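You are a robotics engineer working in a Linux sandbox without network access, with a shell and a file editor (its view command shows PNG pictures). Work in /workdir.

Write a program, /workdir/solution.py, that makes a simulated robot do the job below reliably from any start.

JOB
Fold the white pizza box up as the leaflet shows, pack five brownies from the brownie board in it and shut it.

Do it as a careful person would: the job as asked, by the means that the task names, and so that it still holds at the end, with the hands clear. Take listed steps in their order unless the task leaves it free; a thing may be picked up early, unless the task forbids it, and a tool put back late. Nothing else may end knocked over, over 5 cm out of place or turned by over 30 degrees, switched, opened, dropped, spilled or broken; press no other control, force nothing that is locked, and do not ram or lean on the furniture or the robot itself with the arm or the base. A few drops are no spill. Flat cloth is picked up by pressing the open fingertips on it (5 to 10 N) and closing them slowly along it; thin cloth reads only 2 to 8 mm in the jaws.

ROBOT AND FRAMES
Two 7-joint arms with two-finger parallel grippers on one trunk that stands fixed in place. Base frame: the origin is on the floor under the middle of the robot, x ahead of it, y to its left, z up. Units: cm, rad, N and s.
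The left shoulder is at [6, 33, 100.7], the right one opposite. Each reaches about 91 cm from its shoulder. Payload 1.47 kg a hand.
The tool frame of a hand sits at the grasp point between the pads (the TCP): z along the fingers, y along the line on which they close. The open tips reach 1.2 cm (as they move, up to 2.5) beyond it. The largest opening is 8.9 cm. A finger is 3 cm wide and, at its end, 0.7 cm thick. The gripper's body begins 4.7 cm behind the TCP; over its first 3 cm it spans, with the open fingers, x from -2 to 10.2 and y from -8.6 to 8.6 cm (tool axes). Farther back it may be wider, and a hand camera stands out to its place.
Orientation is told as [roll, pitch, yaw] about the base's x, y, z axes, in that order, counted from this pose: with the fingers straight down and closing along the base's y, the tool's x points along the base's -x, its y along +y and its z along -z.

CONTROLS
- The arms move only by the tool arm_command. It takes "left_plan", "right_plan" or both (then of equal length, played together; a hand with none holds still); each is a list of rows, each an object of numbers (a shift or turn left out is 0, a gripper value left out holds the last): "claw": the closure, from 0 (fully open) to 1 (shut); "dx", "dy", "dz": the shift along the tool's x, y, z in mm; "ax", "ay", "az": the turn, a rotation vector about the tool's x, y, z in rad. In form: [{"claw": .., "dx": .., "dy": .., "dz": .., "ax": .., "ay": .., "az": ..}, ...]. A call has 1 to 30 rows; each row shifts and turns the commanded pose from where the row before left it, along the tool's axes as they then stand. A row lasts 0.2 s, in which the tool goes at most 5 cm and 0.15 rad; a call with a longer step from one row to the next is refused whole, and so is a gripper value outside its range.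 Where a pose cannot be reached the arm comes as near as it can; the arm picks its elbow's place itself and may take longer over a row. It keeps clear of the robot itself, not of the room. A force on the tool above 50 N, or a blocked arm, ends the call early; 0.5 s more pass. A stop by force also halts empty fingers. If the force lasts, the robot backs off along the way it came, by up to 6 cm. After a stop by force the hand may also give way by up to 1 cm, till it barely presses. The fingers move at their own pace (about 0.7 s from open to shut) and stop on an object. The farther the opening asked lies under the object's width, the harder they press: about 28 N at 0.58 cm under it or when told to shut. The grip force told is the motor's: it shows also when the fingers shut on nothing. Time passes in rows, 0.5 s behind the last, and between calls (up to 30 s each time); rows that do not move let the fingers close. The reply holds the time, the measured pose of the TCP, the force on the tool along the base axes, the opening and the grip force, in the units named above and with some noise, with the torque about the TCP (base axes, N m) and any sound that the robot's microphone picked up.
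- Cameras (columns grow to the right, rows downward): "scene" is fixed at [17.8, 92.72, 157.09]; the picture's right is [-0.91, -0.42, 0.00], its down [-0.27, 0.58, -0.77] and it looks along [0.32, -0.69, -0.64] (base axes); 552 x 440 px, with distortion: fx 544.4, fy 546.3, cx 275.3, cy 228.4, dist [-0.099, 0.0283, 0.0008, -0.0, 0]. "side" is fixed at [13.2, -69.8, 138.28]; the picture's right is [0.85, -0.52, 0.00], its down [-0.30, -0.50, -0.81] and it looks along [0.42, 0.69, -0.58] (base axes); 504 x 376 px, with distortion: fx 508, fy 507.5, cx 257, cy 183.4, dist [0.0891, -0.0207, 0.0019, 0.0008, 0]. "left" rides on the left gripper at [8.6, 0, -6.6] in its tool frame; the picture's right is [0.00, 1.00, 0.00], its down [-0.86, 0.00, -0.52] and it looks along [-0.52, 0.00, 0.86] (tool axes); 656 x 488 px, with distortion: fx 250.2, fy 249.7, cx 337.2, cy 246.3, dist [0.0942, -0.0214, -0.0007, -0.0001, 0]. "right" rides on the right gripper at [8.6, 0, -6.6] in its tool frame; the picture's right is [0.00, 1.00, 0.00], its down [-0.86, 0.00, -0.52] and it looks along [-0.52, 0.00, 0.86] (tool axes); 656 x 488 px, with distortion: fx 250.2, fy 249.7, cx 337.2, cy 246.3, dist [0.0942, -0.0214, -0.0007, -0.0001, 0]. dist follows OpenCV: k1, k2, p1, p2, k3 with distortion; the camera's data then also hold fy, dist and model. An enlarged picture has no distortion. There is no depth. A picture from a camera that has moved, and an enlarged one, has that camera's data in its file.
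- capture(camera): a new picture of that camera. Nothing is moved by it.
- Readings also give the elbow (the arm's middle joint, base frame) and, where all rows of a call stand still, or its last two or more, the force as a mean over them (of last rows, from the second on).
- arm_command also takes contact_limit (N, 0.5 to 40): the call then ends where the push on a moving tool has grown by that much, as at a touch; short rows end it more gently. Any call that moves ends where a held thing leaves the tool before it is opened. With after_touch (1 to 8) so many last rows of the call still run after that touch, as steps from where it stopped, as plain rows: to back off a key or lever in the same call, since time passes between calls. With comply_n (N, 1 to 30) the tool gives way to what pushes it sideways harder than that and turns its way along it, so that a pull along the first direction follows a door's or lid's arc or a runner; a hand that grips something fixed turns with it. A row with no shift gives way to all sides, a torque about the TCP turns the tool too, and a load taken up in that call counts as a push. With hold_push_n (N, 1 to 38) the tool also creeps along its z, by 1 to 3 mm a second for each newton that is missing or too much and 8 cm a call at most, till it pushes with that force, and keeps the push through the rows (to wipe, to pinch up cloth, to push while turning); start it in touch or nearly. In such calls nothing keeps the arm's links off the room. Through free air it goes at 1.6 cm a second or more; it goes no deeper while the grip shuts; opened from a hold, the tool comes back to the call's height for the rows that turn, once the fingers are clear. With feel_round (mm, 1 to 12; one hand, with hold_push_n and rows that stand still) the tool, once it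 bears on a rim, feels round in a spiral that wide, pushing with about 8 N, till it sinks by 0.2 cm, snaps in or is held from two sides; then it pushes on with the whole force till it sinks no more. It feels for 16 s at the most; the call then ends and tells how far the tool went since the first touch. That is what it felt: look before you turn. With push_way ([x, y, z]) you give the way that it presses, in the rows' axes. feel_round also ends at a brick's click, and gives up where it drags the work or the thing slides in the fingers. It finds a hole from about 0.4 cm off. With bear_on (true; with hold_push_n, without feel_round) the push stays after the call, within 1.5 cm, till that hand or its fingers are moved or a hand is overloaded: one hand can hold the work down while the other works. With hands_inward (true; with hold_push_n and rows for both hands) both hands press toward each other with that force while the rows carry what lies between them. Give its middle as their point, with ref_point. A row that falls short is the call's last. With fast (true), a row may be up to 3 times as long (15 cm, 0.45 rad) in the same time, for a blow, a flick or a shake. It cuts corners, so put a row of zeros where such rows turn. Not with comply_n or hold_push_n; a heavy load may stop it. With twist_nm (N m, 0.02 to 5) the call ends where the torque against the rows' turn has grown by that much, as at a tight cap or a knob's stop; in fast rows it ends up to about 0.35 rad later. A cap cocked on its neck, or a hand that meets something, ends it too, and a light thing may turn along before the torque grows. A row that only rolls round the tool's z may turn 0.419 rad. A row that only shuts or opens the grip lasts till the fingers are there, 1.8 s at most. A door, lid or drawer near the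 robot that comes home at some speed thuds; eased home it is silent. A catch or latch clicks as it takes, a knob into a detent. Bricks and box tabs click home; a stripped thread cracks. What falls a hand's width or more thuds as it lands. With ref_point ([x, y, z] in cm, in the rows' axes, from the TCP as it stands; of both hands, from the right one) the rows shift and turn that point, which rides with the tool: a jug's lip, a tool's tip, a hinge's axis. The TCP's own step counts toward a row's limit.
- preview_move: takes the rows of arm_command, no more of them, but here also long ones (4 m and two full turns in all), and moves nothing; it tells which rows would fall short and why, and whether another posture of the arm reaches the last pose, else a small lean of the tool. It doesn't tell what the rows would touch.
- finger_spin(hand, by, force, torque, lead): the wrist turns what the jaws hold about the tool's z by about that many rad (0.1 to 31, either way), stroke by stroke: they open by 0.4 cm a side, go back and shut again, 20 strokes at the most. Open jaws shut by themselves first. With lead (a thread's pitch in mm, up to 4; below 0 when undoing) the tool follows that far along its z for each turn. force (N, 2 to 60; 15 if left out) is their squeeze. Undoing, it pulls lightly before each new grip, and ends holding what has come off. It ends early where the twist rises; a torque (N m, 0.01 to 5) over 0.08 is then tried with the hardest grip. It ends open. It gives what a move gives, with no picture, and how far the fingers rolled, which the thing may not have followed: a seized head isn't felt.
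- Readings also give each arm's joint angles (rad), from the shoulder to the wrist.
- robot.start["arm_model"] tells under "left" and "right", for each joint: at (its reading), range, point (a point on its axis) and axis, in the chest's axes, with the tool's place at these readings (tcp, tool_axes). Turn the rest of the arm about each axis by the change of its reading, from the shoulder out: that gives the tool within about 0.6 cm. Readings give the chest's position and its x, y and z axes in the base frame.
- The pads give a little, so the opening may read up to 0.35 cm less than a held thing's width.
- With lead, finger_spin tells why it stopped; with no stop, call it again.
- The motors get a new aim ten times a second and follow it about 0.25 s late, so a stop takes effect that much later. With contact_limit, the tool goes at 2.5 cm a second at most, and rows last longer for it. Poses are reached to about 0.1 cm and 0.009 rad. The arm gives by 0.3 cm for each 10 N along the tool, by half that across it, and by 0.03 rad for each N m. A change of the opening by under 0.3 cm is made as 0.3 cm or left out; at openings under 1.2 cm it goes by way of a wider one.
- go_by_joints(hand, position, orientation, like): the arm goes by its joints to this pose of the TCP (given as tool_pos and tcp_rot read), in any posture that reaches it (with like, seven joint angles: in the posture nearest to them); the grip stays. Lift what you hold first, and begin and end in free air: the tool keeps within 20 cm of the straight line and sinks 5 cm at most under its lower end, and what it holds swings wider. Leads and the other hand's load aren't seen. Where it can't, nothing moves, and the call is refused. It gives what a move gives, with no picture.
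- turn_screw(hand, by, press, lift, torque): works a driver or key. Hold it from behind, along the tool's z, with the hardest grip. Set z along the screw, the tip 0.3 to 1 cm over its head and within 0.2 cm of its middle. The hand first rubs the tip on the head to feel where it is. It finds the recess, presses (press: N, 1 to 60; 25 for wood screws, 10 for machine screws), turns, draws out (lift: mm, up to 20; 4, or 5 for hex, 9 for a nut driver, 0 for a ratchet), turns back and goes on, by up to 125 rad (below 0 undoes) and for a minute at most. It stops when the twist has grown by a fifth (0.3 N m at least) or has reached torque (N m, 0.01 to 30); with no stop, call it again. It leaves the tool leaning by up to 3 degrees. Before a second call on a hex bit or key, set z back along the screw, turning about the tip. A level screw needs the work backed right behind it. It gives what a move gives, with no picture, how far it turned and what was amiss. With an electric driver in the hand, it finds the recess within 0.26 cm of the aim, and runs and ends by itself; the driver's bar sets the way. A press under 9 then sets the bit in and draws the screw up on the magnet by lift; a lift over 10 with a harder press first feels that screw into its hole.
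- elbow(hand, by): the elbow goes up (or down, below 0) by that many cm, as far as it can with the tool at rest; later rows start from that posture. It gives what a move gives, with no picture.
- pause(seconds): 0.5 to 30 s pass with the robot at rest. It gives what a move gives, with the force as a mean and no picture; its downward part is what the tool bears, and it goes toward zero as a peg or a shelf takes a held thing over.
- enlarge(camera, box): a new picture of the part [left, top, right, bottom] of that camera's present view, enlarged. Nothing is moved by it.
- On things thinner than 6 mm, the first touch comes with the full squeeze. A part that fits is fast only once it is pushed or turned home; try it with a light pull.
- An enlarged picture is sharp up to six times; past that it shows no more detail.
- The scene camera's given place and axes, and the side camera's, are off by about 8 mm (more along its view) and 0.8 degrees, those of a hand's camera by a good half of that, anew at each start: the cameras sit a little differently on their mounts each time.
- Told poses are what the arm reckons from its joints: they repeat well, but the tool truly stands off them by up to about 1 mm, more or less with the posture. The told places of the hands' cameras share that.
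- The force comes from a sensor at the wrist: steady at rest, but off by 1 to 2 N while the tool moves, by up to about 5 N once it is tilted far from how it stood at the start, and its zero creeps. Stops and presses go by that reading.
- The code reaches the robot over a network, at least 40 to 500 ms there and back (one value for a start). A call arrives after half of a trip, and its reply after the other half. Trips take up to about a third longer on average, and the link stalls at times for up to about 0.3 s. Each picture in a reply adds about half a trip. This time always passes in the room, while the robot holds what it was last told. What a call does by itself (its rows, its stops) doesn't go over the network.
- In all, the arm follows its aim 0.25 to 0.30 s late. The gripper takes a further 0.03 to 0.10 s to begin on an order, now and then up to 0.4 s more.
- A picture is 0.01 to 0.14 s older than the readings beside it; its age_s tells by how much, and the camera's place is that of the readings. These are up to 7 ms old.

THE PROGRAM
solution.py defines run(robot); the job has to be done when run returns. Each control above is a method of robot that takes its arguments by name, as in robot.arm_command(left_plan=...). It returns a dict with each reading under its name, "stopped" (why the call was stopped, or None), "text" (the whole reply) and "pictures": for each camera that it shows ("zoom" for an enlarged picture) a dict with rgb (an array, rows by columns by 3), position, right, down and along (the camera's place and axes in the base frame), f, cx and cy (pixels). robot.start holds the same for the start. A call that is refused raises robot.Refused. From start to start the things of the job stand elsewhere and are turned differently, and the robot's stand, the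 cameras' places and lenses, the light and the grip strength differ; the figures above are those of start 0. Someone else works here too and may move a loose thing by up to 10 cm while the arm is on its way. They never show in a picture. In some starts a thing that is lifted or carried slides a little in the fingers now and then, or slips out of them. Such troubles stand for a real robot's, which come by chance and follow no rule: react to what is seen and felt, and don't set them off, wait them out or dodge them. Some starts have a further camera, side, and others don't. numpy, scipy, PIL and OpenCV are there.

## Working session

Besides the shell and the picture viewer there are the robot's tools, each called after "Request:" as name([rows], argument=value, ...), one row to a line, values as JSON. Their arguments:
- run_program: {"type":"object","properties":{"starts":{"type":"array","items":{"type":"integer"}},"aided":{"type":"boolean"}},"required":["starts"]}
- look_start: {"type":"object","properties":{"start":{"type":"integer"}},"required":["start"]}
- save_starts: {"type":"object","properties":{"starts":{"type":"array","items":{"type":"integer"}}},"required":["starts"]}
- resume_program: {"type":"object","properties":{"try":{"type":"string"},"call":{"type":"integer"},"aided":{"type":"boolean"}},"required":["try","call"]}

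Start 0 reads:
time: 0.0
left_tool_pos: [52.19, 0.19, 102.88]
left_tcp_rot: [0.0, 0.0, 0.0]
left_force: [0.0, 0.0, 0.0]
left_moment: [0.0, 0.0, 0.0]
left_width: 8.9
left_grip_force: 0.0
left_joint angles: [0.297, 0.33, 0.396, 1.464, -0.127, 1.372, -2.442]
left_elbow: [18.89, 26.9, 126.82]
right_tool_pos: [48.44, -43.9, 103.6]
right_tcp_rot: [0.0, 0.0, 0.0]
right_force: [0.0, 0.0, 0.0]
right_moment: [0.0, 0.0, 0.0]
right_width: 8.9
right_grip_force: 0.1
right_joint angles: [-1.049, -0.19, 0.733, 1.991, 0.131, 1.295, 2.78]
right_elbow: [8.21, -29.79, 130.19]
chest position: [0.01, 0.0, 100.71]
chest axes: [[1.0, -0.0002, 0.0], [0.0002, 1.0, 0.0], [0.0, 0.0, 1.0]]
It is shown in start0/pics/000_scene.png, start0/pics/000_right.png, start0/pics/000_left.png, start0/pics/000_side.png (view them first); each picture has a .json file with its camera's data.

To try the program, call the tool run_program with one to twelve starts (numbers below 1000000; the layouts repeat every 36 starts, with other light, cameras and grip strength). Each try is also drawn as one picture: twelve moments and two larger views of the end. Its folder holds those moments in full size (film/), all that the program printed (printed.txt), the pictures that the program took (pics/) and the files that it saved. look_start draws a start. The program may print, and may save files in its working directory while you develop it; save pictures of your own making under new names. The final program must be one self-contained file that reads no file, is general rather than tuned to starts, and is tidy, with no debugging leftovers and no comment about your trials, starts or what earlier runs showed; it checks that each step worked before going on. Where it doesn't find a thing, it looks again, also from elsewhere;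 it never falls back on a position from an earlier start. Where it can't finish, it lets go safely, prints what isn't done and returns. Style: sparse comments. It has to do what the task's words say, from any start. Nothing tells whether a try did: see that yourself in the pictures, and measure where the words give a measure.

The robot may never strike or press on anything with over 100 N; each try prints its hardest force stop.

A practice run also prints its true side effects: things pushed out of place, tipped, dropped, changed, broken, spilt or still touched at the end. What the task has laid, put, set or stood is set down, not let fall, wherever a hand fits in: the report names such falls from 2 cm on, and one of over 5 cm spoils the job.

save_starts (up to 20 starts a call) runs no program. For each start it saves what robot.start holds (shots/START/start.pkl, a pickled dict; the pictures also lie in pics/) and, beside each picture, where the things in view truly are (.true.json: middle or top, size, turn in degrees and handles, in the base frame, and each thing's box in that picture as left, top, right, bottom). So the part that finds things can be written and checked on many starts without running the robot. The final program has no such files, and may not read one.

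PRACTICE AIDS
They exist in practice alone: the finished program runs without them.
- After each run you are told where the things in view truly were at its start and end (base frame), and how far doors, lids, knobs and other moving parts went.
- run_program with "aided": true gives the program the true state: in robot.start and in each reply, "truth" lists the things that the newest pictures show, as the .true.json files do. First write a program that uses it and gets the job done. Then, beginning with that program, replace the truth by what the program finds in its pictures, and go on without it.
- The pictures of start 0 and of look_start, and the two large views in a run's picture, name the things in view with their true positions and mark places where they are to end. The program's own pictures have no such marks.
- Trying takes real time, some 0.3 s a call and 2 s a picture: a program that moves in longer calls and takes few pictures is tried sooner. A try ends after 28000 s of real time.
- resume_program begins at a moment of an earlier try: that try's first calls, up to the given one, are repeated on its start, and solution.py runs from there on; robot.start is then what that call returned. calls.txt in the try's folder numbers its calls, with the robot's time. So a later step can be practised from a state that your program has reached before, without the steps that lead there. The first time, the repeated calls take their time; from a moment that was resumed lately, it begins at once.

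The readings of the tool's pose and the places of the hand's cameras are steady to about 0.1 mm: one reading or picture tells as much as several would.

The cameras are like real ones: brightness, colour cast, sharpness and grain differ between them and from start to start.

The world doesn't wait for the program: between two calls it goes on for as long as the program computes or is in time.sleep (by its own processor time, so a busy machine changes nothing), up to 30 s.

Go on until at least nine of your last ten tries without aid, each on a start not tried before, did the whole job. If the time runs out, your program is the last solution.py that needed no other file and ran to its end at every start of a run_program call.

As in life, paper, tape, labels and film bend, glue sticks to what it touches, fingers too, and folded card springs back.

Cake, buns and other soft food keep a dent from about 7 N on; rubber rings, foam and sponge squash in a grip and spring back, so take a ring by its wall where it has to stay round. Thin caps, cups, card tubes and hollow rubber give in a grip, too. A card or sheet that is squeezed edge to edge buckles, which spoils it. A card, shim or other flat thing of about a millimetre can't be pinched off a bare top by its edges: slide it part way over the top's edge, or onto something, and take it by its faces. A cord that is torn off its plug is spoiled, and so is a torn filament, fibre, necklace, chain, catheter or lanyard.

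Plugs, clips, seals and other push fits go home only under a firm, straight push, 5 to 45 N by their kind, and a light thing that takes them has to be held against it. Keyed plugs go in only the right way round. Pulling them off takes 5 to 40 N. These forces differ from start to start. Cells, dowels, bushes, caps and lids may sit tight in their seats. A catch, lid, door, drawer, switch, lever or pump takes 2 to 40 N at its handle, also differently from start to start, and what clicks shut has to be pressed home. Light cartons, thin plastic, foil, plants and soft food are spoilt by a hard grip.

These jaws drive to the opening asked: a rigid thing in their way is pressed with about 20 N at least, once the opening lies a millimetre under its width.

```bash
cd /workdir; ls -laR . | head -50; cat start0/pics/*.json; nproc; python3 -c "import cv2, scipy, numpy; print(cv2.__version__, scipy.__version__, numpy.__version__)"
```

```text
.:
total 16
drwxr-xr-x  4 agent agent 4096 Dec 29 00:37 .
drwxr-xr-x 22 root  root  4096 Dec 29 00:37 ..
drwxr-xr-x  2 agent agent 4096 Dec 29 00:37 pics
drwxr-xr-x  3 agent agent 4096 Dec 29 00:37 start0

./pics:
total 8
drwxr-xr-x 2 agent agent 4096 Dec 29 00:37 .
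drwxr-xr-x 4 agent agent 4096 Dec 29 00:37 ..

./start0:
total 12
drwxr-xr-x 3 agent agent 4096 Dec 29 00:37 .
drwxr-xr-x 4 agent agent 4096 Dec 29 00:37 ..
drwxr-xr-x 2 agent agent 4096 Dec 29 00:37 pics

./start0/pics:
total 1504
drwxr-xr-x 2 agent agent   4096 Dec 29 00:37 .
drwxr-xr-x 3 agent agent   4096 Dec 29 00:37 ..
-rw-r--r-- 1 agent agent    274 Jan  1  1970 000_left.json
-rw-r--r-- 1 agent agent 403677 Jan  1  1970 000_left.png
-rw-r--r-- 1 agent agent    274 Jan  1  1970 000_right.json
-rw-r--r-- 1 agent agent 419906 Jan  1  1970 000_right.png
-rw-r--r-- 1 agent agent    271 Jan  1  1970 000_scene.json
-rw-r--r-- 1 agent agent 364674 Jan  1  1970 000_scene.png
-rw-r--r-- 1 agent agent    272 Jan  1  1970 000_side.json
-rw-r--r-- 1 agent agent 317455 Jan  1  1970 000_side.png
{"position": [43.61, 0.19, 109.57], "right": [0.0022, 1.0, -0.0018], "down": [0.8567, -0.0009, 0.5158], "along": [0.5158, -0.0026, -0.8567], "f": 250.2, "cx": 337.2, "cy": 246.3, "fy": 249.7, "dist": [0.0942, -0.0214, -0.0007, -0.0001, 0], "model": "radial", "age_s": 0.035}{"position": [39.78, -43.9, 110.3], "right": [0.0018, 1.0, -0.0026], "down": [0.8572, -0.0002, 0.5151], "along": [0.5151, -0.0031, -0.8572], "f": 250.2, "cx": 337.2, "cy": 246.3, "fy": 249.7, "dist": [0.0942, -0.0214, -0.0007, -0.0001, 0], "model": "radial", "age_s": 0.032}{"position": [17.8, 92.72, 157.09], "right": [-0.9059, -0.4236, 0.0], "down": [-0.2725, 0.5827, -0.7657], "along": [0.3243, -0.6936, -0.6432], "f": 544.4, "cx": 275.3, "cy": 228.4, "fy": 546.3, "dist": [-0.099, 0.0283, 0.0008, -0.0, 0], "model": "radial", "age_s": 0.082}{"position": [13.2, -69.8, 138.28], "right": [0.8533, -0.5214, 0.0], "down": [-0.3034, -0.4965, -0.8133], "along": [0.4241, 0.694, -0.5819], "f": 508.0, "cx": 257.0, "cy": 183.4, "fy":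 507.5, "dist": [0.0891, -0.0207, 0.0019, 0.0008, 0], "model": "radial", "age_s": 0.089}2
4.12.0 1.16.1 2.3.5
```

View /workdir/start0/pics/000_scene.png

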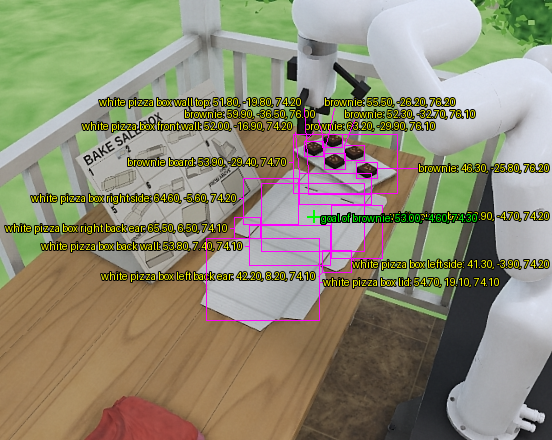

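View /workdir/start0/pics/000_right.png

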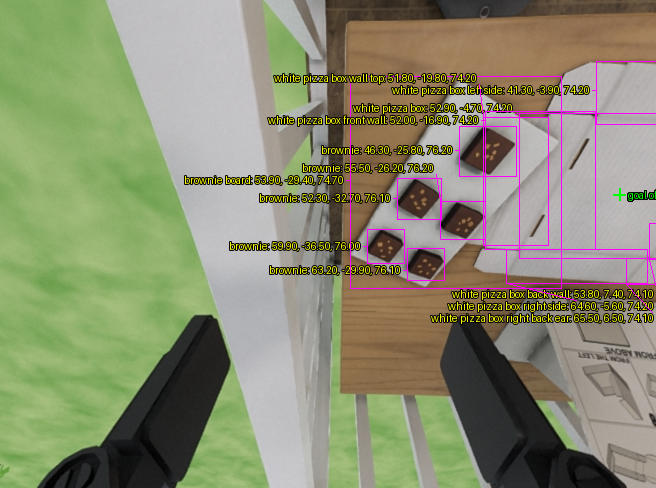

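View /workdir/start0/pics/000_left.png

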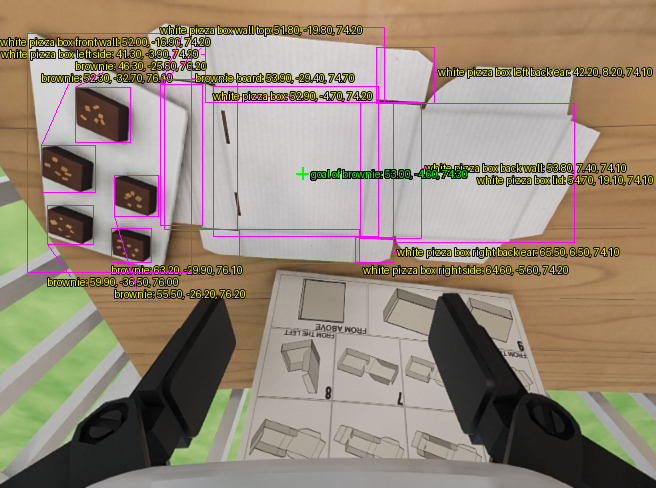

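View /workdir/start0/pics/000_side.png

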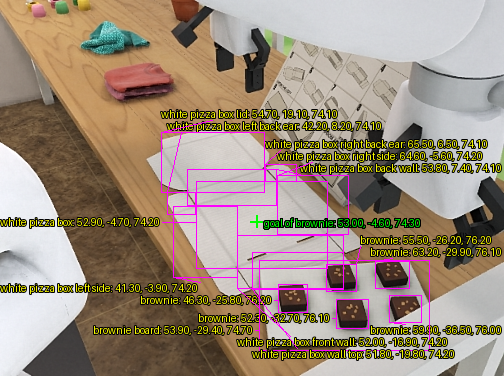

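Request:
save_starts(starts=[0,1,2,3,4,5,6,7,8,9,10,11,12,13,14,15,16,17,18,19])

```text
shots/0: start.pkl, pics/000_scene.true.json, pics/000_right.true.json, pics/000_left.true.json, pics/000_side.true.json
shots/1: start.pkl, pics/000_scene.true.json, pics/000_right.true.json, pics/000_left.true.json, pics/000_side.true.json
shots/2: start.pkl, pics/000_scene.true.json, pics/000_right.true.json, pics/000_left.true.json, pics/000_side.true.json
shots/3: start.pkl, pics/000_scene.true.json, pics/000_right.true.json, pics/000_left.true.json, pics/000_side.true.json
shots/4: start.pkl, pics/000_scene.true.json, pics/000_right.true.json, pics/000_left.true.json, pics/000_side.true.json
shots/5: start.pkl, pics/000_scene.true.json, pics/000_right.true.json, pics/000_left.true.json, pics/000_side.true.json
shots/6: start.pkl, pics/000_scene.true.json, pics/000_right.true.json, pics/000_left.true.json, pics/000_side.true.json
shots/7: start.pkl, pics/000_scene.true.json, pics/000_right.true.json, pics/000_left.true.json, pics/000_side.true.json
shots/8: start.pkl, pics/000_scene.true.json, pics/000_right.true.json, pics/000_left.true.json, pics/000_side.true.json
shots/9: start.pkl, pics/000_scene.true.json, pics/000_right.true.json, pics/000_left.true.json, pics/000_side.true.json
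shots/10: start.pkl, pics/000_scene.true.json, pics/000_right.true.json, pics/000_left.true.json, pics/000_side.true.json
shots/11: start.pkl, pics/000_scene.true.json, pics/000_right.true.json, pics/000_left.true.json, pics/000_side.true.json
shots/12: start.pkl, pics/000_scene.true.json, pics/000_right.true.json, pics/000_left.true.json, pics/000_side.true.json
shots/13: start.pkl, pics/000_scene.true.json, pics/000_right.true.json, pics/000_left.true.json, pics/000_side.true.json
shots/14: start.pkl, pics/000_scene.true.json, pics/000_right.true.json, pics/000_left.true.json, pics/000_side.true.json
shots/15: start.pkl, pics/000_scene.true.json, pics/000_right.true.json, pics/000_left.true.json, pics/000_side.true.json
shots/16: start.pkl, pics/000_scene.true.json, pics/000_right.true.json, pics/000_left.true.json, pics/000_side.true.json
shots/17: start.pkl, pics/000_scene.true.json, pics/000_right.true.json, pics/000_left.true.json, pics/000_side.true.json
shots/18: start.pkl, pics/000_scene.true.json, pics/000_right.true.json, pics/000_left.true.json, pics/000_side.true.json
shots/19: start.pkl, pics/000_scene.true.json, pics/000_right.true.json, pics/000_left.true.json, pics/000_side.true.json
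```

Request:
save_starts(starts=[20,21,22,23,24,25,26,27,28,29,30,31,32,33,34,35])

```text
shots/20: start.pkl, pics/000_scene.true.json, pics/000_right.true.json, pics/000_left.true.json, pics/000_side.true.json
shots/21: start.pkl, pics/000_scene.true.json, pics/000_right.true.json, pics/000_left.true.json, pics/000_side.true.json
shots/22: start.pkl, pics/000_scene.true.json, pics/000_right.true.json, pics/000_left.true.json, pics/000_side.true.json
shots/23: start.pkl, pics/000_scene.true.json, pics/000_right.true.json, pics/000_left.true.json, pics/000_side.true.json
shots/24: start.pkl, pics/000_scene.true.json, pics/000_right.true.json, pics/000_left.true.json, pics/000_side.true.json
shots/25: start.pkl, pics/000_scene.true.json, pics/000_right.true.json, pics/000_left.true.json, pics/000_side.true.json
shots/26: start.pkl, pics/000_scene.true.json, pics/000_right.true.json, pics/000_left.true.json, pics/000_side.true.json
shots/27: start.pkl, pics/000_scene.true.json, pics/000_right.true.json, pics/000_left.true.json, pics/000_side.true.json
shots/28: start.pkl, pics/000_scene.true.json, pics/000_right.true.json, pics/000_left.true.json, pics/000_side.true.json
shots/29: start.pkl, pics/000_scene.true.json, pics/000_right.true.json, pics/000_left.true.json, pics/000_side.true.json
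shots/30: start.pkl, pics/000_scene.true.json, pics/000_right.true.json, pics/000_left.true.json, pics/000_side.true.json
shots/31: start.pkl, pics/000_scene.true.json, pics/000_right.true.json, pics/000_left.true.json, pics/000_side.true.json
shots/32: start.pkl, pics/000_scene.true.json, pics/000_right.true.json, pics/000_left.true.json, pics/000_side.true.json
shots/33: start.pkl, pics/000_scene.true.json, pics/000_right.true.json, pics/000_left.true.json, pics/000_side.true.json
shots/34: start.pkl, pics/000_scene.true.json, pics/000_right.true.json, pics/000_left.true.json, pics/000_side.true.json
shots/35: start.pkl, pics/000_scene.true.json, pics/000_right.true.json, pics/000_left.true.json, pics/000_side.true.json
```

```bash
cd /workdir; ls shots/0 shots/0/pics; cat shots/0/pics/000_left.true.json | python3 -m json.tool | head -250; python3 - <<'E'
import pickle
s=pickle.load(open('shots/0/start.pkl','rb'))
for k,v in s.items():
    if k=='pictures':
        for c,p in v.items(): print(c,{a:(b if a!='rgb' else b.shape) for a,b in p.items()})
    else: print(k,':',v)
E
```

```text
shots/0:
pics
start.pkl

shots/0/pics:
000_left.json
000_left.png
000_left.true.json
000_right.json
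000_right.png
000_right.true.json
000_scene.json
000_scene.png
000_scene.true.json
000_side.json
000_side.png
000_side.true.json
{
    "time_s": 0.0,
    "things": [
        {
            "name": "white pizza box",
            "centre": [
                52.9,
                -4.7,
                74.2
            ],
            "size": [
                18.3,
                19.3,
                0.3
            ],
            "yaw": -4.0,
            "tilt": 0,
            "foot_top_z": [
                74.0,
                74.3
            ],
            "box": [
                213,
                86,
                378,
                236
            ]
        },
        {
            "name": "brownie",
            "centre": [
                63.2,
                -29.9,
                76.1
            ],
            "size": [
                4.0,
                4.0,
                1.8
            ],
            "yaw": 69.0,
            "tilt": 1,
            "foot_top_z": [
                75.2,
                77.1
            ],
            "box": [
                111,
                228,
                151,
                262
            ]
        },
        {
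            "name": "white pizza box inside",
            "top": [
                53.0,
                -4.6,
                74.3
            ],
            "size": [
                15.6,
                15.6
            ],
            "yaw": -4.0
        },
        {
            "name": "brownie",
            "centre": [
                52.3,
                -32.7,
                76.1
            ],
            "size": [
                4.0,
                4.0,
                1.8
            ],
            "yaw": 60.0,
            "tilt": 1,
            "foot_top_z": [
                75.1,
                77.0
            ],
            "box": [
                41,
                145,
                95,
                192
            ]
        },
        {
            "name": "brownie",
            "centre": [
                46.3,
                -25.8,
                76.2
            ],
            "size": [
                4.0,
                4.0,
                1.8
            ],
            "yaw": 64.0,
            "tilt": 1,
            "foot_top_z": [
                75.2,
                77.1
            ],
            "box": [
                75,
                87,
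                130,
                142
            ]
        },
        {
            "name": "brownie",
            "centre": [
                59.9,
                -36.5,
                76.0
            ],
            "size": [
                4.0,
                4.0,
                1.8
            ],
            "yaw": 62.0,
            "tilt": 1,
            "foot_top_z": [
                75.0,
                76.9
            ],
            "box": [
                47,
                205,
                93,
                244
            ]
        },
        {
            "name": "brownie",
            "centre": [
                55.5,
                -26.2,
                76.2
            ],
            "size": [
                4.0,
                4.0,
                1.8
            ],
            "yaw": 67.0,
            "tilt": 1,
            "foot_top_z": [
                75.2,
                77.1
            ],
            "box": [
                114,
                175,
                158,
                216
            ]
        },
        {
            "name": "white pizza box back wall",
            "centre": [
                53.8,
                7.4,
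                74.1
            ],
            "moves": "turns",
            "axis": [
                1.0,
                -0.07,
                0.0
            ],
            "pivot": [
                53.6,
                4.9,
                74.2
            ],
            "now": 0.0,
            "shut_open": [
                90.0,
                0.0
            ],
            "box": [
                360,
                102,
                421,
                238
            ]
        },
        {
            "name": "white pizza box left side",
            "centre": [
                41.3,
                -3.9,
                74.2
            ],
            "moves": "turns",
            "axis": [
                0.07,
                1.0,
                0.0
            ],
            "pivot": [
                43.8,
                -4.1,
                74.2
            ],
            "now": -0.0,
            "shut_open": [
                90.0,
                0.0
            ],
            "box": [
                205,
                27,
                384,
                102
            ]
        },
        {
            "name": "white pizza box left back ear",
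            "centre": [
                42.2,
                8.2,
                74.1
            ],
            "handles": [
                [
                    43.3,
                    10.4,
                    74.1
                ]
            ],
            "moves": "turns",
            "axis": [
                1.0,
                -0.07,
                0.0
            ],
            "pivot": [
                41.9,
                5.4,
                74.2
stopped : None
text : time: 0.0
left_tool_pos: [52.19, 0.19, 102.88]
left_tcp_rot: [0.0, 0.0, 0.0]
left_force: [0.0, 0.0, 0.0]
left_moment: [0.0, 0.0, 0.0]
left_width: 8.9
left_grip_force: 0.0
left_joint angles: [0.297, 0.33, 0.396, 1.464, -0.127, 1.372, -2.442]
left_elbow: [18.89, 26.9, 126.82]
right_tool_pos: [48.44, -43.9, 103.6]
right_tcp_rot: [0.0, 0.0, 0.0]
right_force: [0.0, 0.0, 0.0]
right_moment: [0.0, 0.0, 0.0]
right_width: 8.9
right_grip_force: 0.1
right_joint angles: [-1.049, -0.19, 0.733, 1.991, 0.131, 1.295, 2.78]
right_elbow: [8.21, -29.79, 130.19]
chest position: [0.01, 0.0, 100.71]
chest axes: [[1.0, -0.0002, 0.0], [0.0002, 1.0, 0.0], [0.0, 0.0, 1.0]]
time : 0.0
left_tool_pos : [52.19, 0.19, 102.88]
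left_tcp_rot : [0.0, 0.0, 0.0]
left_force : [0.0, 0.0, 0.0]
left_moment : [0.0, 0.0, 0.0]
left_width : 8.9
left_grip_force : 0.0
left_joint angles : [0.297, 0.33, 0.396, 1.464, -0.127, 1.372, -2.442]
left_elbow : [18.89, 26.9, 126.82]
right_tool_pos : [48.44, -43.9, 103.6]
right_tcp_rot : [0.0, 0.0, 0.0]
right_force : [0.0, 0.0, 0.0]
right_moment : [0.0, 0.0, 0.0]
right_width : 8.9
right_grip_force : 0.1
right_joint angles : [-1.049, -0.19, 0.733, 1.991, 0.131, 1.295, 2.78]
right_elbow : [8.21, -29.79, 130.19]
chest position : [0.01, 0.0, 100.71]
chest axes : [[1.0, -0.0002, 0.0], [0.0002, 1.0, 0.0], [0.0, 0.0, 1.0]]
scene {'position': array([ 17.8 ,  92.72, 157.09]), 'right': array([-0.9059, -0.4236,  0.    ]), 'down': array([-0.2725,  0.5827, -0.7657]), 'along': array([ 0.3243, -0.6936, -0.6432]), 'f': 544.4, 'cx': 275.3, 'cy': 228.4, 'fy': 546.3, 'dist': array([-0.099 ,  0.0283,  0.0008, -0.    ,  0.    ]), 'model': 'radial', 'age_s': 0.082, 'rgb': (440, 552, 3)}
right {'position': array([ 39.78, -43.9 , 110.3 ]), 'right': array([ 0.0018,  1.    , -0.0026]), 'down': array([ 8.572e-01, -2.000e-04,  5.151e-01]), 'along': array([ 0.5151, -0.0031, -0.8572]), 'f': 250.2, 'cx': 337.2, 'cy': 246.3, 'fy': 249.7, 'dist': array([ 0.0942, -0.0214, -0.0007, -0.0001,  0.    ]), 'model': 'radial', 'age_s': 0.032, 'rgb': (488, 656, 3)}
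left {'position': array([ 43.61,   0.19, 109.57]), 'right': array([ 0.0022,  1.    , -0.0018]), 'down': array([ 0.8567, -0.0009,  0.5158]), 'along': array([ 0.5158, -0.0026, -0.8567]), 'f': 250.2, 'cx': 337.2, 'cy': 246.3, 'fy': 249.7, 'dist': array([ 0.0942, -0.0214, -0.0007, -0.0001,  0.    ]), 'model': 'radial', 'age_s': 0.035, 'rgb': (488, 656, 3)}
side {'position': array([ 13.2 , -69.8 , 138.28]), 'right': array([ 0.8533, -0.5214,  0.    ]), 'down': array([-0.3034, -0.4965, -0.8133]), 'along': array([ 0.4241,  0.694 , -0.5819]), 'f': 508.0, 'cx': 257.0, 'cy': 183.4, 'fy': 507.5, 'dist': array([ 0.0891, -0.0207,  0.0019,  0.0008,  0.    ]), 'model': 'radial', 'age_s': 0.089, 'rgb': (376, 504, 3)}
arm_model : {'left': {'at': [0.29758, 0.33074, 0.39584, 1.46503, -0.12811, 1.37131, -2.44259], 'range': [[-3.05433, 3.05433], [-2.02458, 2.05949], [-3.05433, 3.05433], [-0.05236, 3.15905], [-3.05433, 3.05433], [-1.65806, 3.10669], [-3.05433, 3.05433]], 'point': [[6.0, 33.0, 0.0], [6.0, 33.0, 0.0], [15.1, 30.21, 27.71], [18.88, 26.93, 26.14], [46.38, 5.1, 26.89], [46.38, 5.1, 26.89], [52.19, 0.21, 17.19]], 'axis': [[0.0, 0.0, -1.0], [0.2931, 0.9561, 0.0], [-0.3104, 0.0952, -0.9458], [0.6191, 0.7753, -0.1252], [-0.7501, 0.631, 0.1982], [0.6438, 0.7652, 0.0], [0.0, -0.0001, 1.0]], 'slides': [False, False, False, False, False, False, False], 'tcp': [52.19, 0.21, 2.21], 'tool_axes': [[-1.0, 0.0004, 0.0], [0.0004, 1.0, 0.0001], [0.0, 0.0001, -1.0]]}, 'right': {'at': [-1.04964, -0.19024, 0.73391, 1.9909, 0.13107, 1.29521, 2.78083], 'range': [[-3.05433, 3.05433], [-2.02458, 2.05949], [-3.05433, 3.05433], [-0.05236, 3.15905], [-3.05433, 3.05433], [-1.65806, 3.10669], [-3.05433, 3.05433]], 'point': [[6.0, -33.0, 0.0], [6.0, -33.0, 0.0], [3.24, -28.2, 28.77], [8.2, -29.77, 29.51], [41.35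, -41.19, 27.58], [41.35, -41.19, 27.58], [48.45, -43.88, 17.88]], 'axis': [[0.0, 0.0, 1.0], [0.8672, 0.4979, 0.0], [-0.0941, 0.164, 0.982], [0.3166, 0.9401, -0.1266], [0.9002, -0.3398, -0.2723], [0.3529, 0.9356, -0.0008], [-0.0004, -0.0007, -1.0]], 'slides': [False, False, False, False, False, False, False], 'tcp': [48.45, -43.89, 2.9], 'tool_axes': [[-1.0, 0.0, 0.0004], [0.0, 1.0, -0.0007], [-0.0004, -0.0007, -1.0]]}}
```

```bash
cd /workdir; cat > tr.py <<'E'
import json,glob
def truth(s):
    d={}
    for f in sorted(glob.glob(f'shots/{s}/pics/*.true.json')):
        for t in json.load(open(f))['things']:
            t=dict(t); t.pop('box',None)
            d[(t['name'],tuple(t.get('centre',t.get('top',[]))))]=t
    return list(d.values())
E
python3 - <<'E'
from tr import *
for t in sorted(truth(0),key=lambda t:t['name']): print(t)
import pickle
for s in range(36):
    T=truth(s); st=pickle.load(open(f'shots/{s}/start.pkl','rb'))
    b=[t for t in T if t['name'].endswith('box')]
    bd=[t for t in T if t['name'].endswith('board')]
    print(s,[(t['name'],t['centre'],t['size'],t['yaw']) for t in b+bd],sum(t['name']=='brownie' for t in T),list(st['pictures']), st['left_tool_pos'],st['right_tool_pos'],st['chest position'])
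E
```

```text
{'name': 'brownie', 'centre': [63.2, -29.9, 76.1], 'size': [4.0, 4.0, 1.8], 'yaw': 69.0, 'tilt': 1, 'foot_top_z': [75.2, 77.1]}
{'name': 'brownie', 'centre': [52.3, -32.7, 76.1], 'size': [4.0, 4.0, 1.8], 'yaw': 60.0, 'tilt': 1, 'foot_top_z': [75.1, 77.0]}
{'name': 'brownie', 'centre': [46.3, -25.8, 76.2], 'size': [4.0, 4.0, 1.8], 'yaw': 64.0, 'tilt': 1, 'foot_top_z': [75.2, 77.1]}
{'name': 'brownie', 'centre': [59.9, -36.5, 76.0], 'size': [4.0, 4.0, 1.8], 'yaw': 62.0, 'tilt': 1, 'foot_top_z': [75.0, 76.9]}
{'name': 'brownie', 'centre': [55.5, -26.2, 76.2], 'size': [4.0, 4.0, 1.8], 'yaw': 67.0, 'tilt': 1, 'foot_top_z': [75.2, 77.1]}
{'name': 'brownie board', 'centre': [53.9, -29.4, 74.7], 'size': [15.0, 26.0, 1.0], 'yaw': 64.0, 'tilt': 1, 'foot_top_z': [74.0, 75.4]}
{'name': 'white pizza box', 'centre': [52.9, -4.7, 74.2], 'size': [18.3, 19.3, 0.3], 'yaw': -4.0, 'tilt': 0, 'foot_top_z': [74.0, 74.3]}
{'name': 'white pizza box back wall', 'centre': [53.8, 7.4, 74.1], 'moves': 'turns', 'axis': [1.0, -0.07, 0.0], 'pivot': [53.6, 4.9, 74.2], 'now': 0.0, 'shut_open': [90.0, 0.0]}
{'name': 'white pizza box front wall', 'centre': [52.0, -16.9, 74.2], 'moves': 'turns', 'axis': [-1.0, 0.07, 0.0], 'pivot': [52.2, -14.4, 74.2], 'now': 0.0, 'shut_open': [90.0, 0.0]}
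{'name': 'white pizza box inside', 'top': [53.0, -4.6, 74.3], 'size': [15.6, 15.6], 'yaw': -4.0}
{'name': 'white pizza box left back ear', 'centre': [42.2, 8.2, 74.1], 'handles': [[43.3, 10.4, 74.1]], 'moves': 'turns', 'axis': [1.0, -0.07, 0.0], 'pivot': [41.9, 5.4, 74.2], 'now': 0.0, 'shut_open': [90.0, 0.0]}
{'name': 'white pizza box left side', 'centre': [41.3, -3.9, 74.2], 'moves': 'turns', 'axis': [0.07, 1.0, 0.0], 'pivot': [43.8, -4.1, 74.2], 'now': -0.0, 'shut_open': [90.0, 0.0]}
{'name': 'white pizza box lid', 'centre': [54.7, 19.1, 74.1], 'moves': 'turns', 'axis': [1.0, -0.07, 0.0], 'pivot': [54.0, 10.0, 74.1], 'now': 0.0, 'shut_open': [90.0, 0.0]}
{'name': 'white pizza box right back ear', 'centre': [65.5, 6.5, 74.1], 'handles': [[65.2, 8.8, 74.1]], 'moves': 'turns', 'axis': [1.0, -0.07, 0.0], 'pivot': [65.4, 3.7, 74.2], 'now': 0.0, 'shut_open': [90.0, 0.0]}
{'name': 'white pizza box right side', 'centre': [64.6, -5.6, 74.2], 'moves': 'turns', 'axis': [-0.07, -1.0, 0.0], 'pivot': [62.1, -5.4, 74.2], 'now': 0.0, 'shut_open': [90.0, 0.0]}
{'name': 'white pizza box wall top', 'centre': [51.8, -19.8, 74.2], 'moves': 'turns', 'axis': [-1.0, 0.07, 0.0], 'pivot': [51.9, -19.5, 74.2], 'now': -0.0, 'shut_open': [90.0, 0.0]}
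0 [('white pizza box', [52.9, -4.7, 74.2], [18.3, 19.3, 0.3], -4.0), ('brownie board', [53.9, -29.4, 74.7], [15.0, 26.0, 1.0], 64.0)] 5 ['scene', 'right', 'left', 'side'] [52.19, 0.19, 102.88] [48.44, -43.9, 103.6] [0.01, 0.0, 100.71]
1 [('white pizza box', [55.5, 6.8, 74.1], [18.3, 19.3, 0.3], 14.0), ('brownie board', [62.0, -27.4, 74.5], [15.0, 26.0, 1.0], -77.0)] 5 ['scene', 'right', 'left', 'side'] [39.02, 3.18, 107.8] [38.29, -26.01, 108.16] [0.0, 0.0, 100.69]
2 [('white pizza box', [59.1, -8.1, 74.2], [18.3, 19.3, 0.3], -6.0)] 5 ['scene', 'right', 'left', 'side'] [50.47, 1.6, 97.47] [38.78, -31.95, 105.37] [-0.0, 0.01, 100.7]
3 [('white pizza box', [52.8, 1.7, 74.2], [18.3, 19.3, 0.3], -10.0)] 5 ['scene', 'right', 'left', 'side'] [46.16, 3.57, 99.68] [40.76, -32.24, 102.74] [-0.0, -0.0, 100.69]
4 [('white pizza box', [49.7, 8.9, 74.2], [18.3, 19.3, 0.3], -5.0)] 5 ['scene', 'right', 'left', 'side'] [46.13, 3.7, 98.77] [42.39, -39.77, 105.98] [0.0, -0.01, 100.7]
5 [('white pizza box', [55.4, -5.9, 74.2], [18.3, 19.3, 0.3], 33.0), ('brownie board', [64.3, -33.2, 74.7], [15.0, 26.0, 1.0], -103.0)] 5 ['scene', 'right', 'left', 'side'] [45.94, 5.4, 102.14] [44.77, -38.48, 100.35] [-0.01, 0.0, 100.71]
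6 [('white pizza box', [59.6, 1.7, 74.2], [18.3, 19.3, 0.3], -17.0), ('brownie board', [55.4, -28.2, 74.5], [15.0, 26.0, 1.0], -88.0)] 5 ['scene', 'right', 'left', 'side'] [38.87, 4.65, 108.61] [43.57, -42.94, 102.17] [0.0, -0.01, 100.7]
7 [('white pizza box', [55.7, 7.2, 74.1], [18.3, 19.3, 0.3], -14.0)] 5 ['scene', 'right', 'left', 'side'] [45.01, 10.73, 99.51] [38.99, -24.97, 108.15] [0.01, -0.02, 100.71]
8 [('white pizza box', [57.4, 0.9, 74.1], [18.3, 19.3, 0.3], 27.0), ('brownie board', [60.6, -29.3, 74.5], [15.0, 26.0, 1.0], 108.0)] 5 ['scene', 'right', 'left', 'side'] [51.11, 1.61, 105.73] [48.82, -42.29, 100.68] [0.01, -0.02, 100.71]
9 [('white pizza box', [55.3, 4.7, 74.1], [18.3, 19.3, 0.3], 23.0), ('brownie board', [49.0, -33.7, 74.5], [15.0, 26.0, 1.0], -177.0)] 5 ['scene', 'right', 'left', 'side'] [53.71, 2.36, 103.81] [43.63, -43.28, 100.21] [0.0, 0.0, 100.7]
10 [('white pizza box', [54.7, 2.1, 74.1], [18.3, 19.3, 0.3], -13.0), ('brownie board', [55.4, -30.3, 74.5], [15.0, 26.0, 1.0], -103.0)] 5 ['scene', 'right', 'left', 'side'] [46.22, 1.78, 100.18] [45.19, -45.28, 97.32] [-0.01, -0.01, 100.69]
11 [('white pizza box', [60.4, 2.1, 74.2], [18.3, 19.3, 0.3], -2.0)] 5 ['scene', 'right', 'left', 'side'] [45.56, 8.16, 101.59] [41.7, -33.36, 102.37] [-0.02, 0.0, 100.71]
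12 [('white pizza box', [54.1, -1.5, 74.2], [18.3, 19.3, 0.3], 1.0), ('brownie board', [54.9, -25.9, 74.7], [15.0, 26.0, 1.0], -104.0)] 5 ['scene', 'right', 'left', 'side'] [45.48, 8.24, 102.0] [46.06, -38.37, 97.43] [-0.02, 0.03, 100.69]
13 [('white pizza box', [64.8, -1.0, 74.2], [18.3, 19.3, 0.3], -3.0), ('brownie board', [72.7, -28.2, 74.7], [15.0, 26.0, 1.0], 71.0)] 5 ['scene', 'right', 'left', 'side'] [38.98, 3.87, 108.1] [45.46, -36.7, 106.13] [-0.01, 0.02, 100.69]
14 [('white pizza box', [55.3, -6.8, 74.2], [18.3, 19.3, 0.3], -1.0)] 5 ['scene', 'right', 'left', 'side'] [46.22, -2.89, 105.46] [42.78, -50.79, 104.46] [0.0, 0.01, 100.71]
15 [('white pizza box', [58.3, 2.5, 74.1], [18.3, 19.3, 0.3], -8.0)] 5 ['scene', 'right', 'left', 'side'] [45.78, 6.84, 102.3] [45.11, -42.08, 105.0] [-0.0, 0.01, 100.7]
16 [('white pizza box', [56.7, 7.8, 74.1], [18.3, 19.3, 0.3], 11.0), ('brownie board', [52.5, -31.0, 74.5], [15.0, 26.0, 1.0], -81.0)] 5 ['scene', 'right', 'left', 'side'] [46.19, 2.48, 105.11] [42.57, -32.24, 100.35] [0.03, 0.01, 100.7]
17 [('white pizza box', [62.3, 9.7, 74.2], [18.3, 19.3, 0.3], 24.0), ('brownie board', [66.3, -20.5, 74.5], [15.0, 26.0, 1.0], -91.0)] 5 ['scene', 'right', 'left', 'side'] [38.15, 8.75, 108.52] [47.0, -27.71, 97.78] [-0.0, -0.01, 100.7]
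18 [('white pizza box', [63.3, 3.9, 74.2], [18.3, 19.3, 0.3], -16.0)] 5 ['scene', 'right', 'left', 'side'] [46.23, 2.55, 101.94] [36.64, -28.27, 108.16] [-0.01, 0.02, 100.71]
19 [('white pizza box', [63.3, 17.9, 74.2], [18.3, 19.3, 0.3], 5.0), ('brownie board', [63.4, -21.1, 74.5], [15.0, 26.0, 1.0], 106.0)] 5 ['scene', 'right', 'left', 'side'] [44.92, 11.09, 103.8] [44.46, -27.71, 99.88] [-0.01, -0.0, 100.73]
20 [('white pizza box', [61.0, -10.7, 74.2], [18.3, 19.3, 0.3], 7.0)] 5 ['scene', 'right', 'left', 'side'] [45.87, 6.23, 97.41] [39.54, -35.87, 105.46] [-0.0, 0.0, 100.7]
21 [('white pizza box', [57.5, 5.4, 74.1], [18.3, 19.3, 0.3], 15.0), ('brownie board', [65.8, -29.6, 74.5], [15.0, 26.0, 1.0], -116.0)] 5 ['scene', 'right', 'left', 'side'] [45.64, 7.36, 99.11] [47.93, -31.88, 97.38] [0.01, 0.01, 100.72]
22 [('white pizza box', [54.9, 0.7, 74.1], [18.3, 19.3, 0.3], -20.0), ('brownie board', [59.9, -28.0, 74.5], [15.0, 26.0, 1.0], 111.0)] 5 ['scene', 'right', 'left', 'side'] [45.97, 5.43, 101.72] [40.62, -36.81, 102.64] [-0.01, 0.01, 100.69]
23 [('white pizza box', [58.2, 2.2, 74.1], [18.3, 19.3, 0.3], 17.0)] 5 ['scene', 'right', 'left', 'side'] [46.18, 3.31, 101.59] [40.53, -34.86, 105.21] [-0.01, 0.0, 100.7]
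24 [('white pizza box', [52.1, 10.0, 74.1], [18.3, 19.3, 0.3], 0.0)] 5 ['scene', 'right', 'left', 'side'] [45.12, 10.23, 97.88] [47.69, -42.82, 102.88] [0.0, 0.0, 100.7]
25 [('white pizza box', [61.0, 0.5, 74.2], [18.3, 19.3, 0.3], 38.0)] 5 ['scene', 'right', 'left', 'side'] [45.61, 7.93, 102.85] [37.71, -31.65, 106.55] [0.02, -0.01, 100.7]
26 [('white pizza box', [54.6, -9.8, 74.2], [18.3, 19.3, 0.3], -13.0)] 5 ['scene', 'right', 'left', 'side'] [38.91, -4.34, 108.47] [41.54, -48.83, 106.19] [0.0, -0.0, 100.68]
27 [('white pizza box', [63.2, -5.2, 74.1], [18.3, 19.3, 0.3], 15.0)] 5 ['scene', 'right', 'left', 'side'] [46.26, -1.03, 100.09] [43.75, -33.26, 106.82] [0.01, -0.01, 100.7]
28 [('white pizza box', [58.6, 6.4, 74.1], [18.3, 19.3, 0.3], 21.0)] 5 ['scene', 'right', 'left', 'side'] [45.24, 9.66, 101.76] [37.56, -27.04, 107.89] [-0.01, -0.01, 100.69]
29 [('white pizza box', [54.8, 5.0, 74.2], [18.3, 19.3, 0.3], -4.0)] 5 ['scene', 'right', 'left', 'side'] [49.65, 2.11, 101.66] [47.33, -45.14, 106.88] [-0.02, 0.0, 100.7]
30 [('white pizza box', [51.7, 8.1, 74.2], [18.3, 19.3, 0.3], -2.0), ('brownie board', [55.6, -24.3, 74.5], [15.0, 26.0, 1.0], -109.0)] 5 ['scene', 'right', 'left', 'side'] [44.53, 12.63, 106.09] [47.07, -27.69, 99.88] [-0.0, 0.0, 100.71]
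31 [('white pizza box', [46.2, 9.4, 74.1], [18.3, 19.3, 0.3], -25.0), ('brownie board', [52.6, -26.8, 74.5], [15.0, 26.0, 1.0], -98.0)] 5 ['scene', 'right', 'left', 'side'] [38.7, 6.05, 107.17] [45.54, -45.77, 99.73] [-0.01, -0.01, 100.71]
32 [('white pizza box', [59.5, 10.6, 74.1], [18.3, 19.3, 0.3], 21.0), ('brownie board', [64.2, -31.1, 74.5], [15.0, 26.0, 1.0], -90.0)] 5 ['scene', 'right', 'left', 'side'] [46.0, 5.18, 101.18] [49.5, -42.15, 100.94] [0.01, -0.01, 100.7]
33 [('white pizza box', [62.8, -5.1, 74.2], [18.3, 19.3, 0.3], 18.0), ('brownie board', [57.4, -34.1, 74.5], [15.0, 26.0, 1.0], -108.0)] 5 ['scene', 'right', 'left', 'side'] [46.3, 0.36, 105.52] [44.2, -40.29, 106.65] [-0.0, 0.0, 100.68]
34 [('white pizza box', [62.3, 1.8, 74.2], [18.3, 19.3, 0.3], 10.0)] 5 ['scene', 'right', 'left', 'side'] [46.26, -0.29, 100.3] [38.39, -37.09, 105.59] [-0.01, 0.0, 100.69]
35 [('white pizza box', [56.2, 2.2, 74.2], [18.3, 19.3, 0.3], 3.0), ('brownie board', [51.5, -38.2, 74.5], [15.0, 26.0, 1.0], -72.0)] 5 ['scene', 'right', 'left', 'side'] [46.22, -2.62, 107.67] [42.98, -48.02, 105.56] [-0.02, 0.01, 100.69]
```

```bash
cd /workdir; mkdir -p v; python3 - <<'E'
import pickle,cv2,numpy as np
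from tr import *
for cam in ['scene','left']:
  for k in range(3):
    ims=[]
    for s in range(12*k,12*k+12):
        st=pickle.load(open(f'shots/{s}/start.pkl','rb'))
        im=cv2.resize(st['pictures'][cam]['rgb'][:,:,::-1],(492,380)).copy()
        cv2.putText(im,str(s),(5,25),0,0.9,(0,0,255),2)
        ims.append(im)
    cv2.imwrite(f'v/{cam}{k}.png',np.vstack([np.hstack(ims[i*4:i*4+4]) for i in range(3)]))
names=set()
for s in range(36):
    for t in truth(s): names.add((t['name'],tuple(t.get('size',[]))))
for n in sorted(names): print(n)
E
```

```text
('brownie', (4.0, 4.0, 1.8))
('brownie board', (15.0, 26.0, 1.0))
('white pizza box', (18.3, 19.3, 0.3))
('white pizza box back wall', ())
('white pizza box front wall', ())
('white pizza box inner wall', ())
('white pizza box inside', (15.6, 15.6))
('white pizza box left back ear', ())
('white pizza box left front ear', ())
('white pizza box left lid wing', ())
('white pizza box left side', ())
('white pizza box lid', ())
('white pizza box lid flap', ())
('white pizza box right back ear', ())
('white pizza box right front ear', ())
('white pizza box right lid wing', ())
('white pizza box right side', ())
('white pizza box wall top', ())
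```

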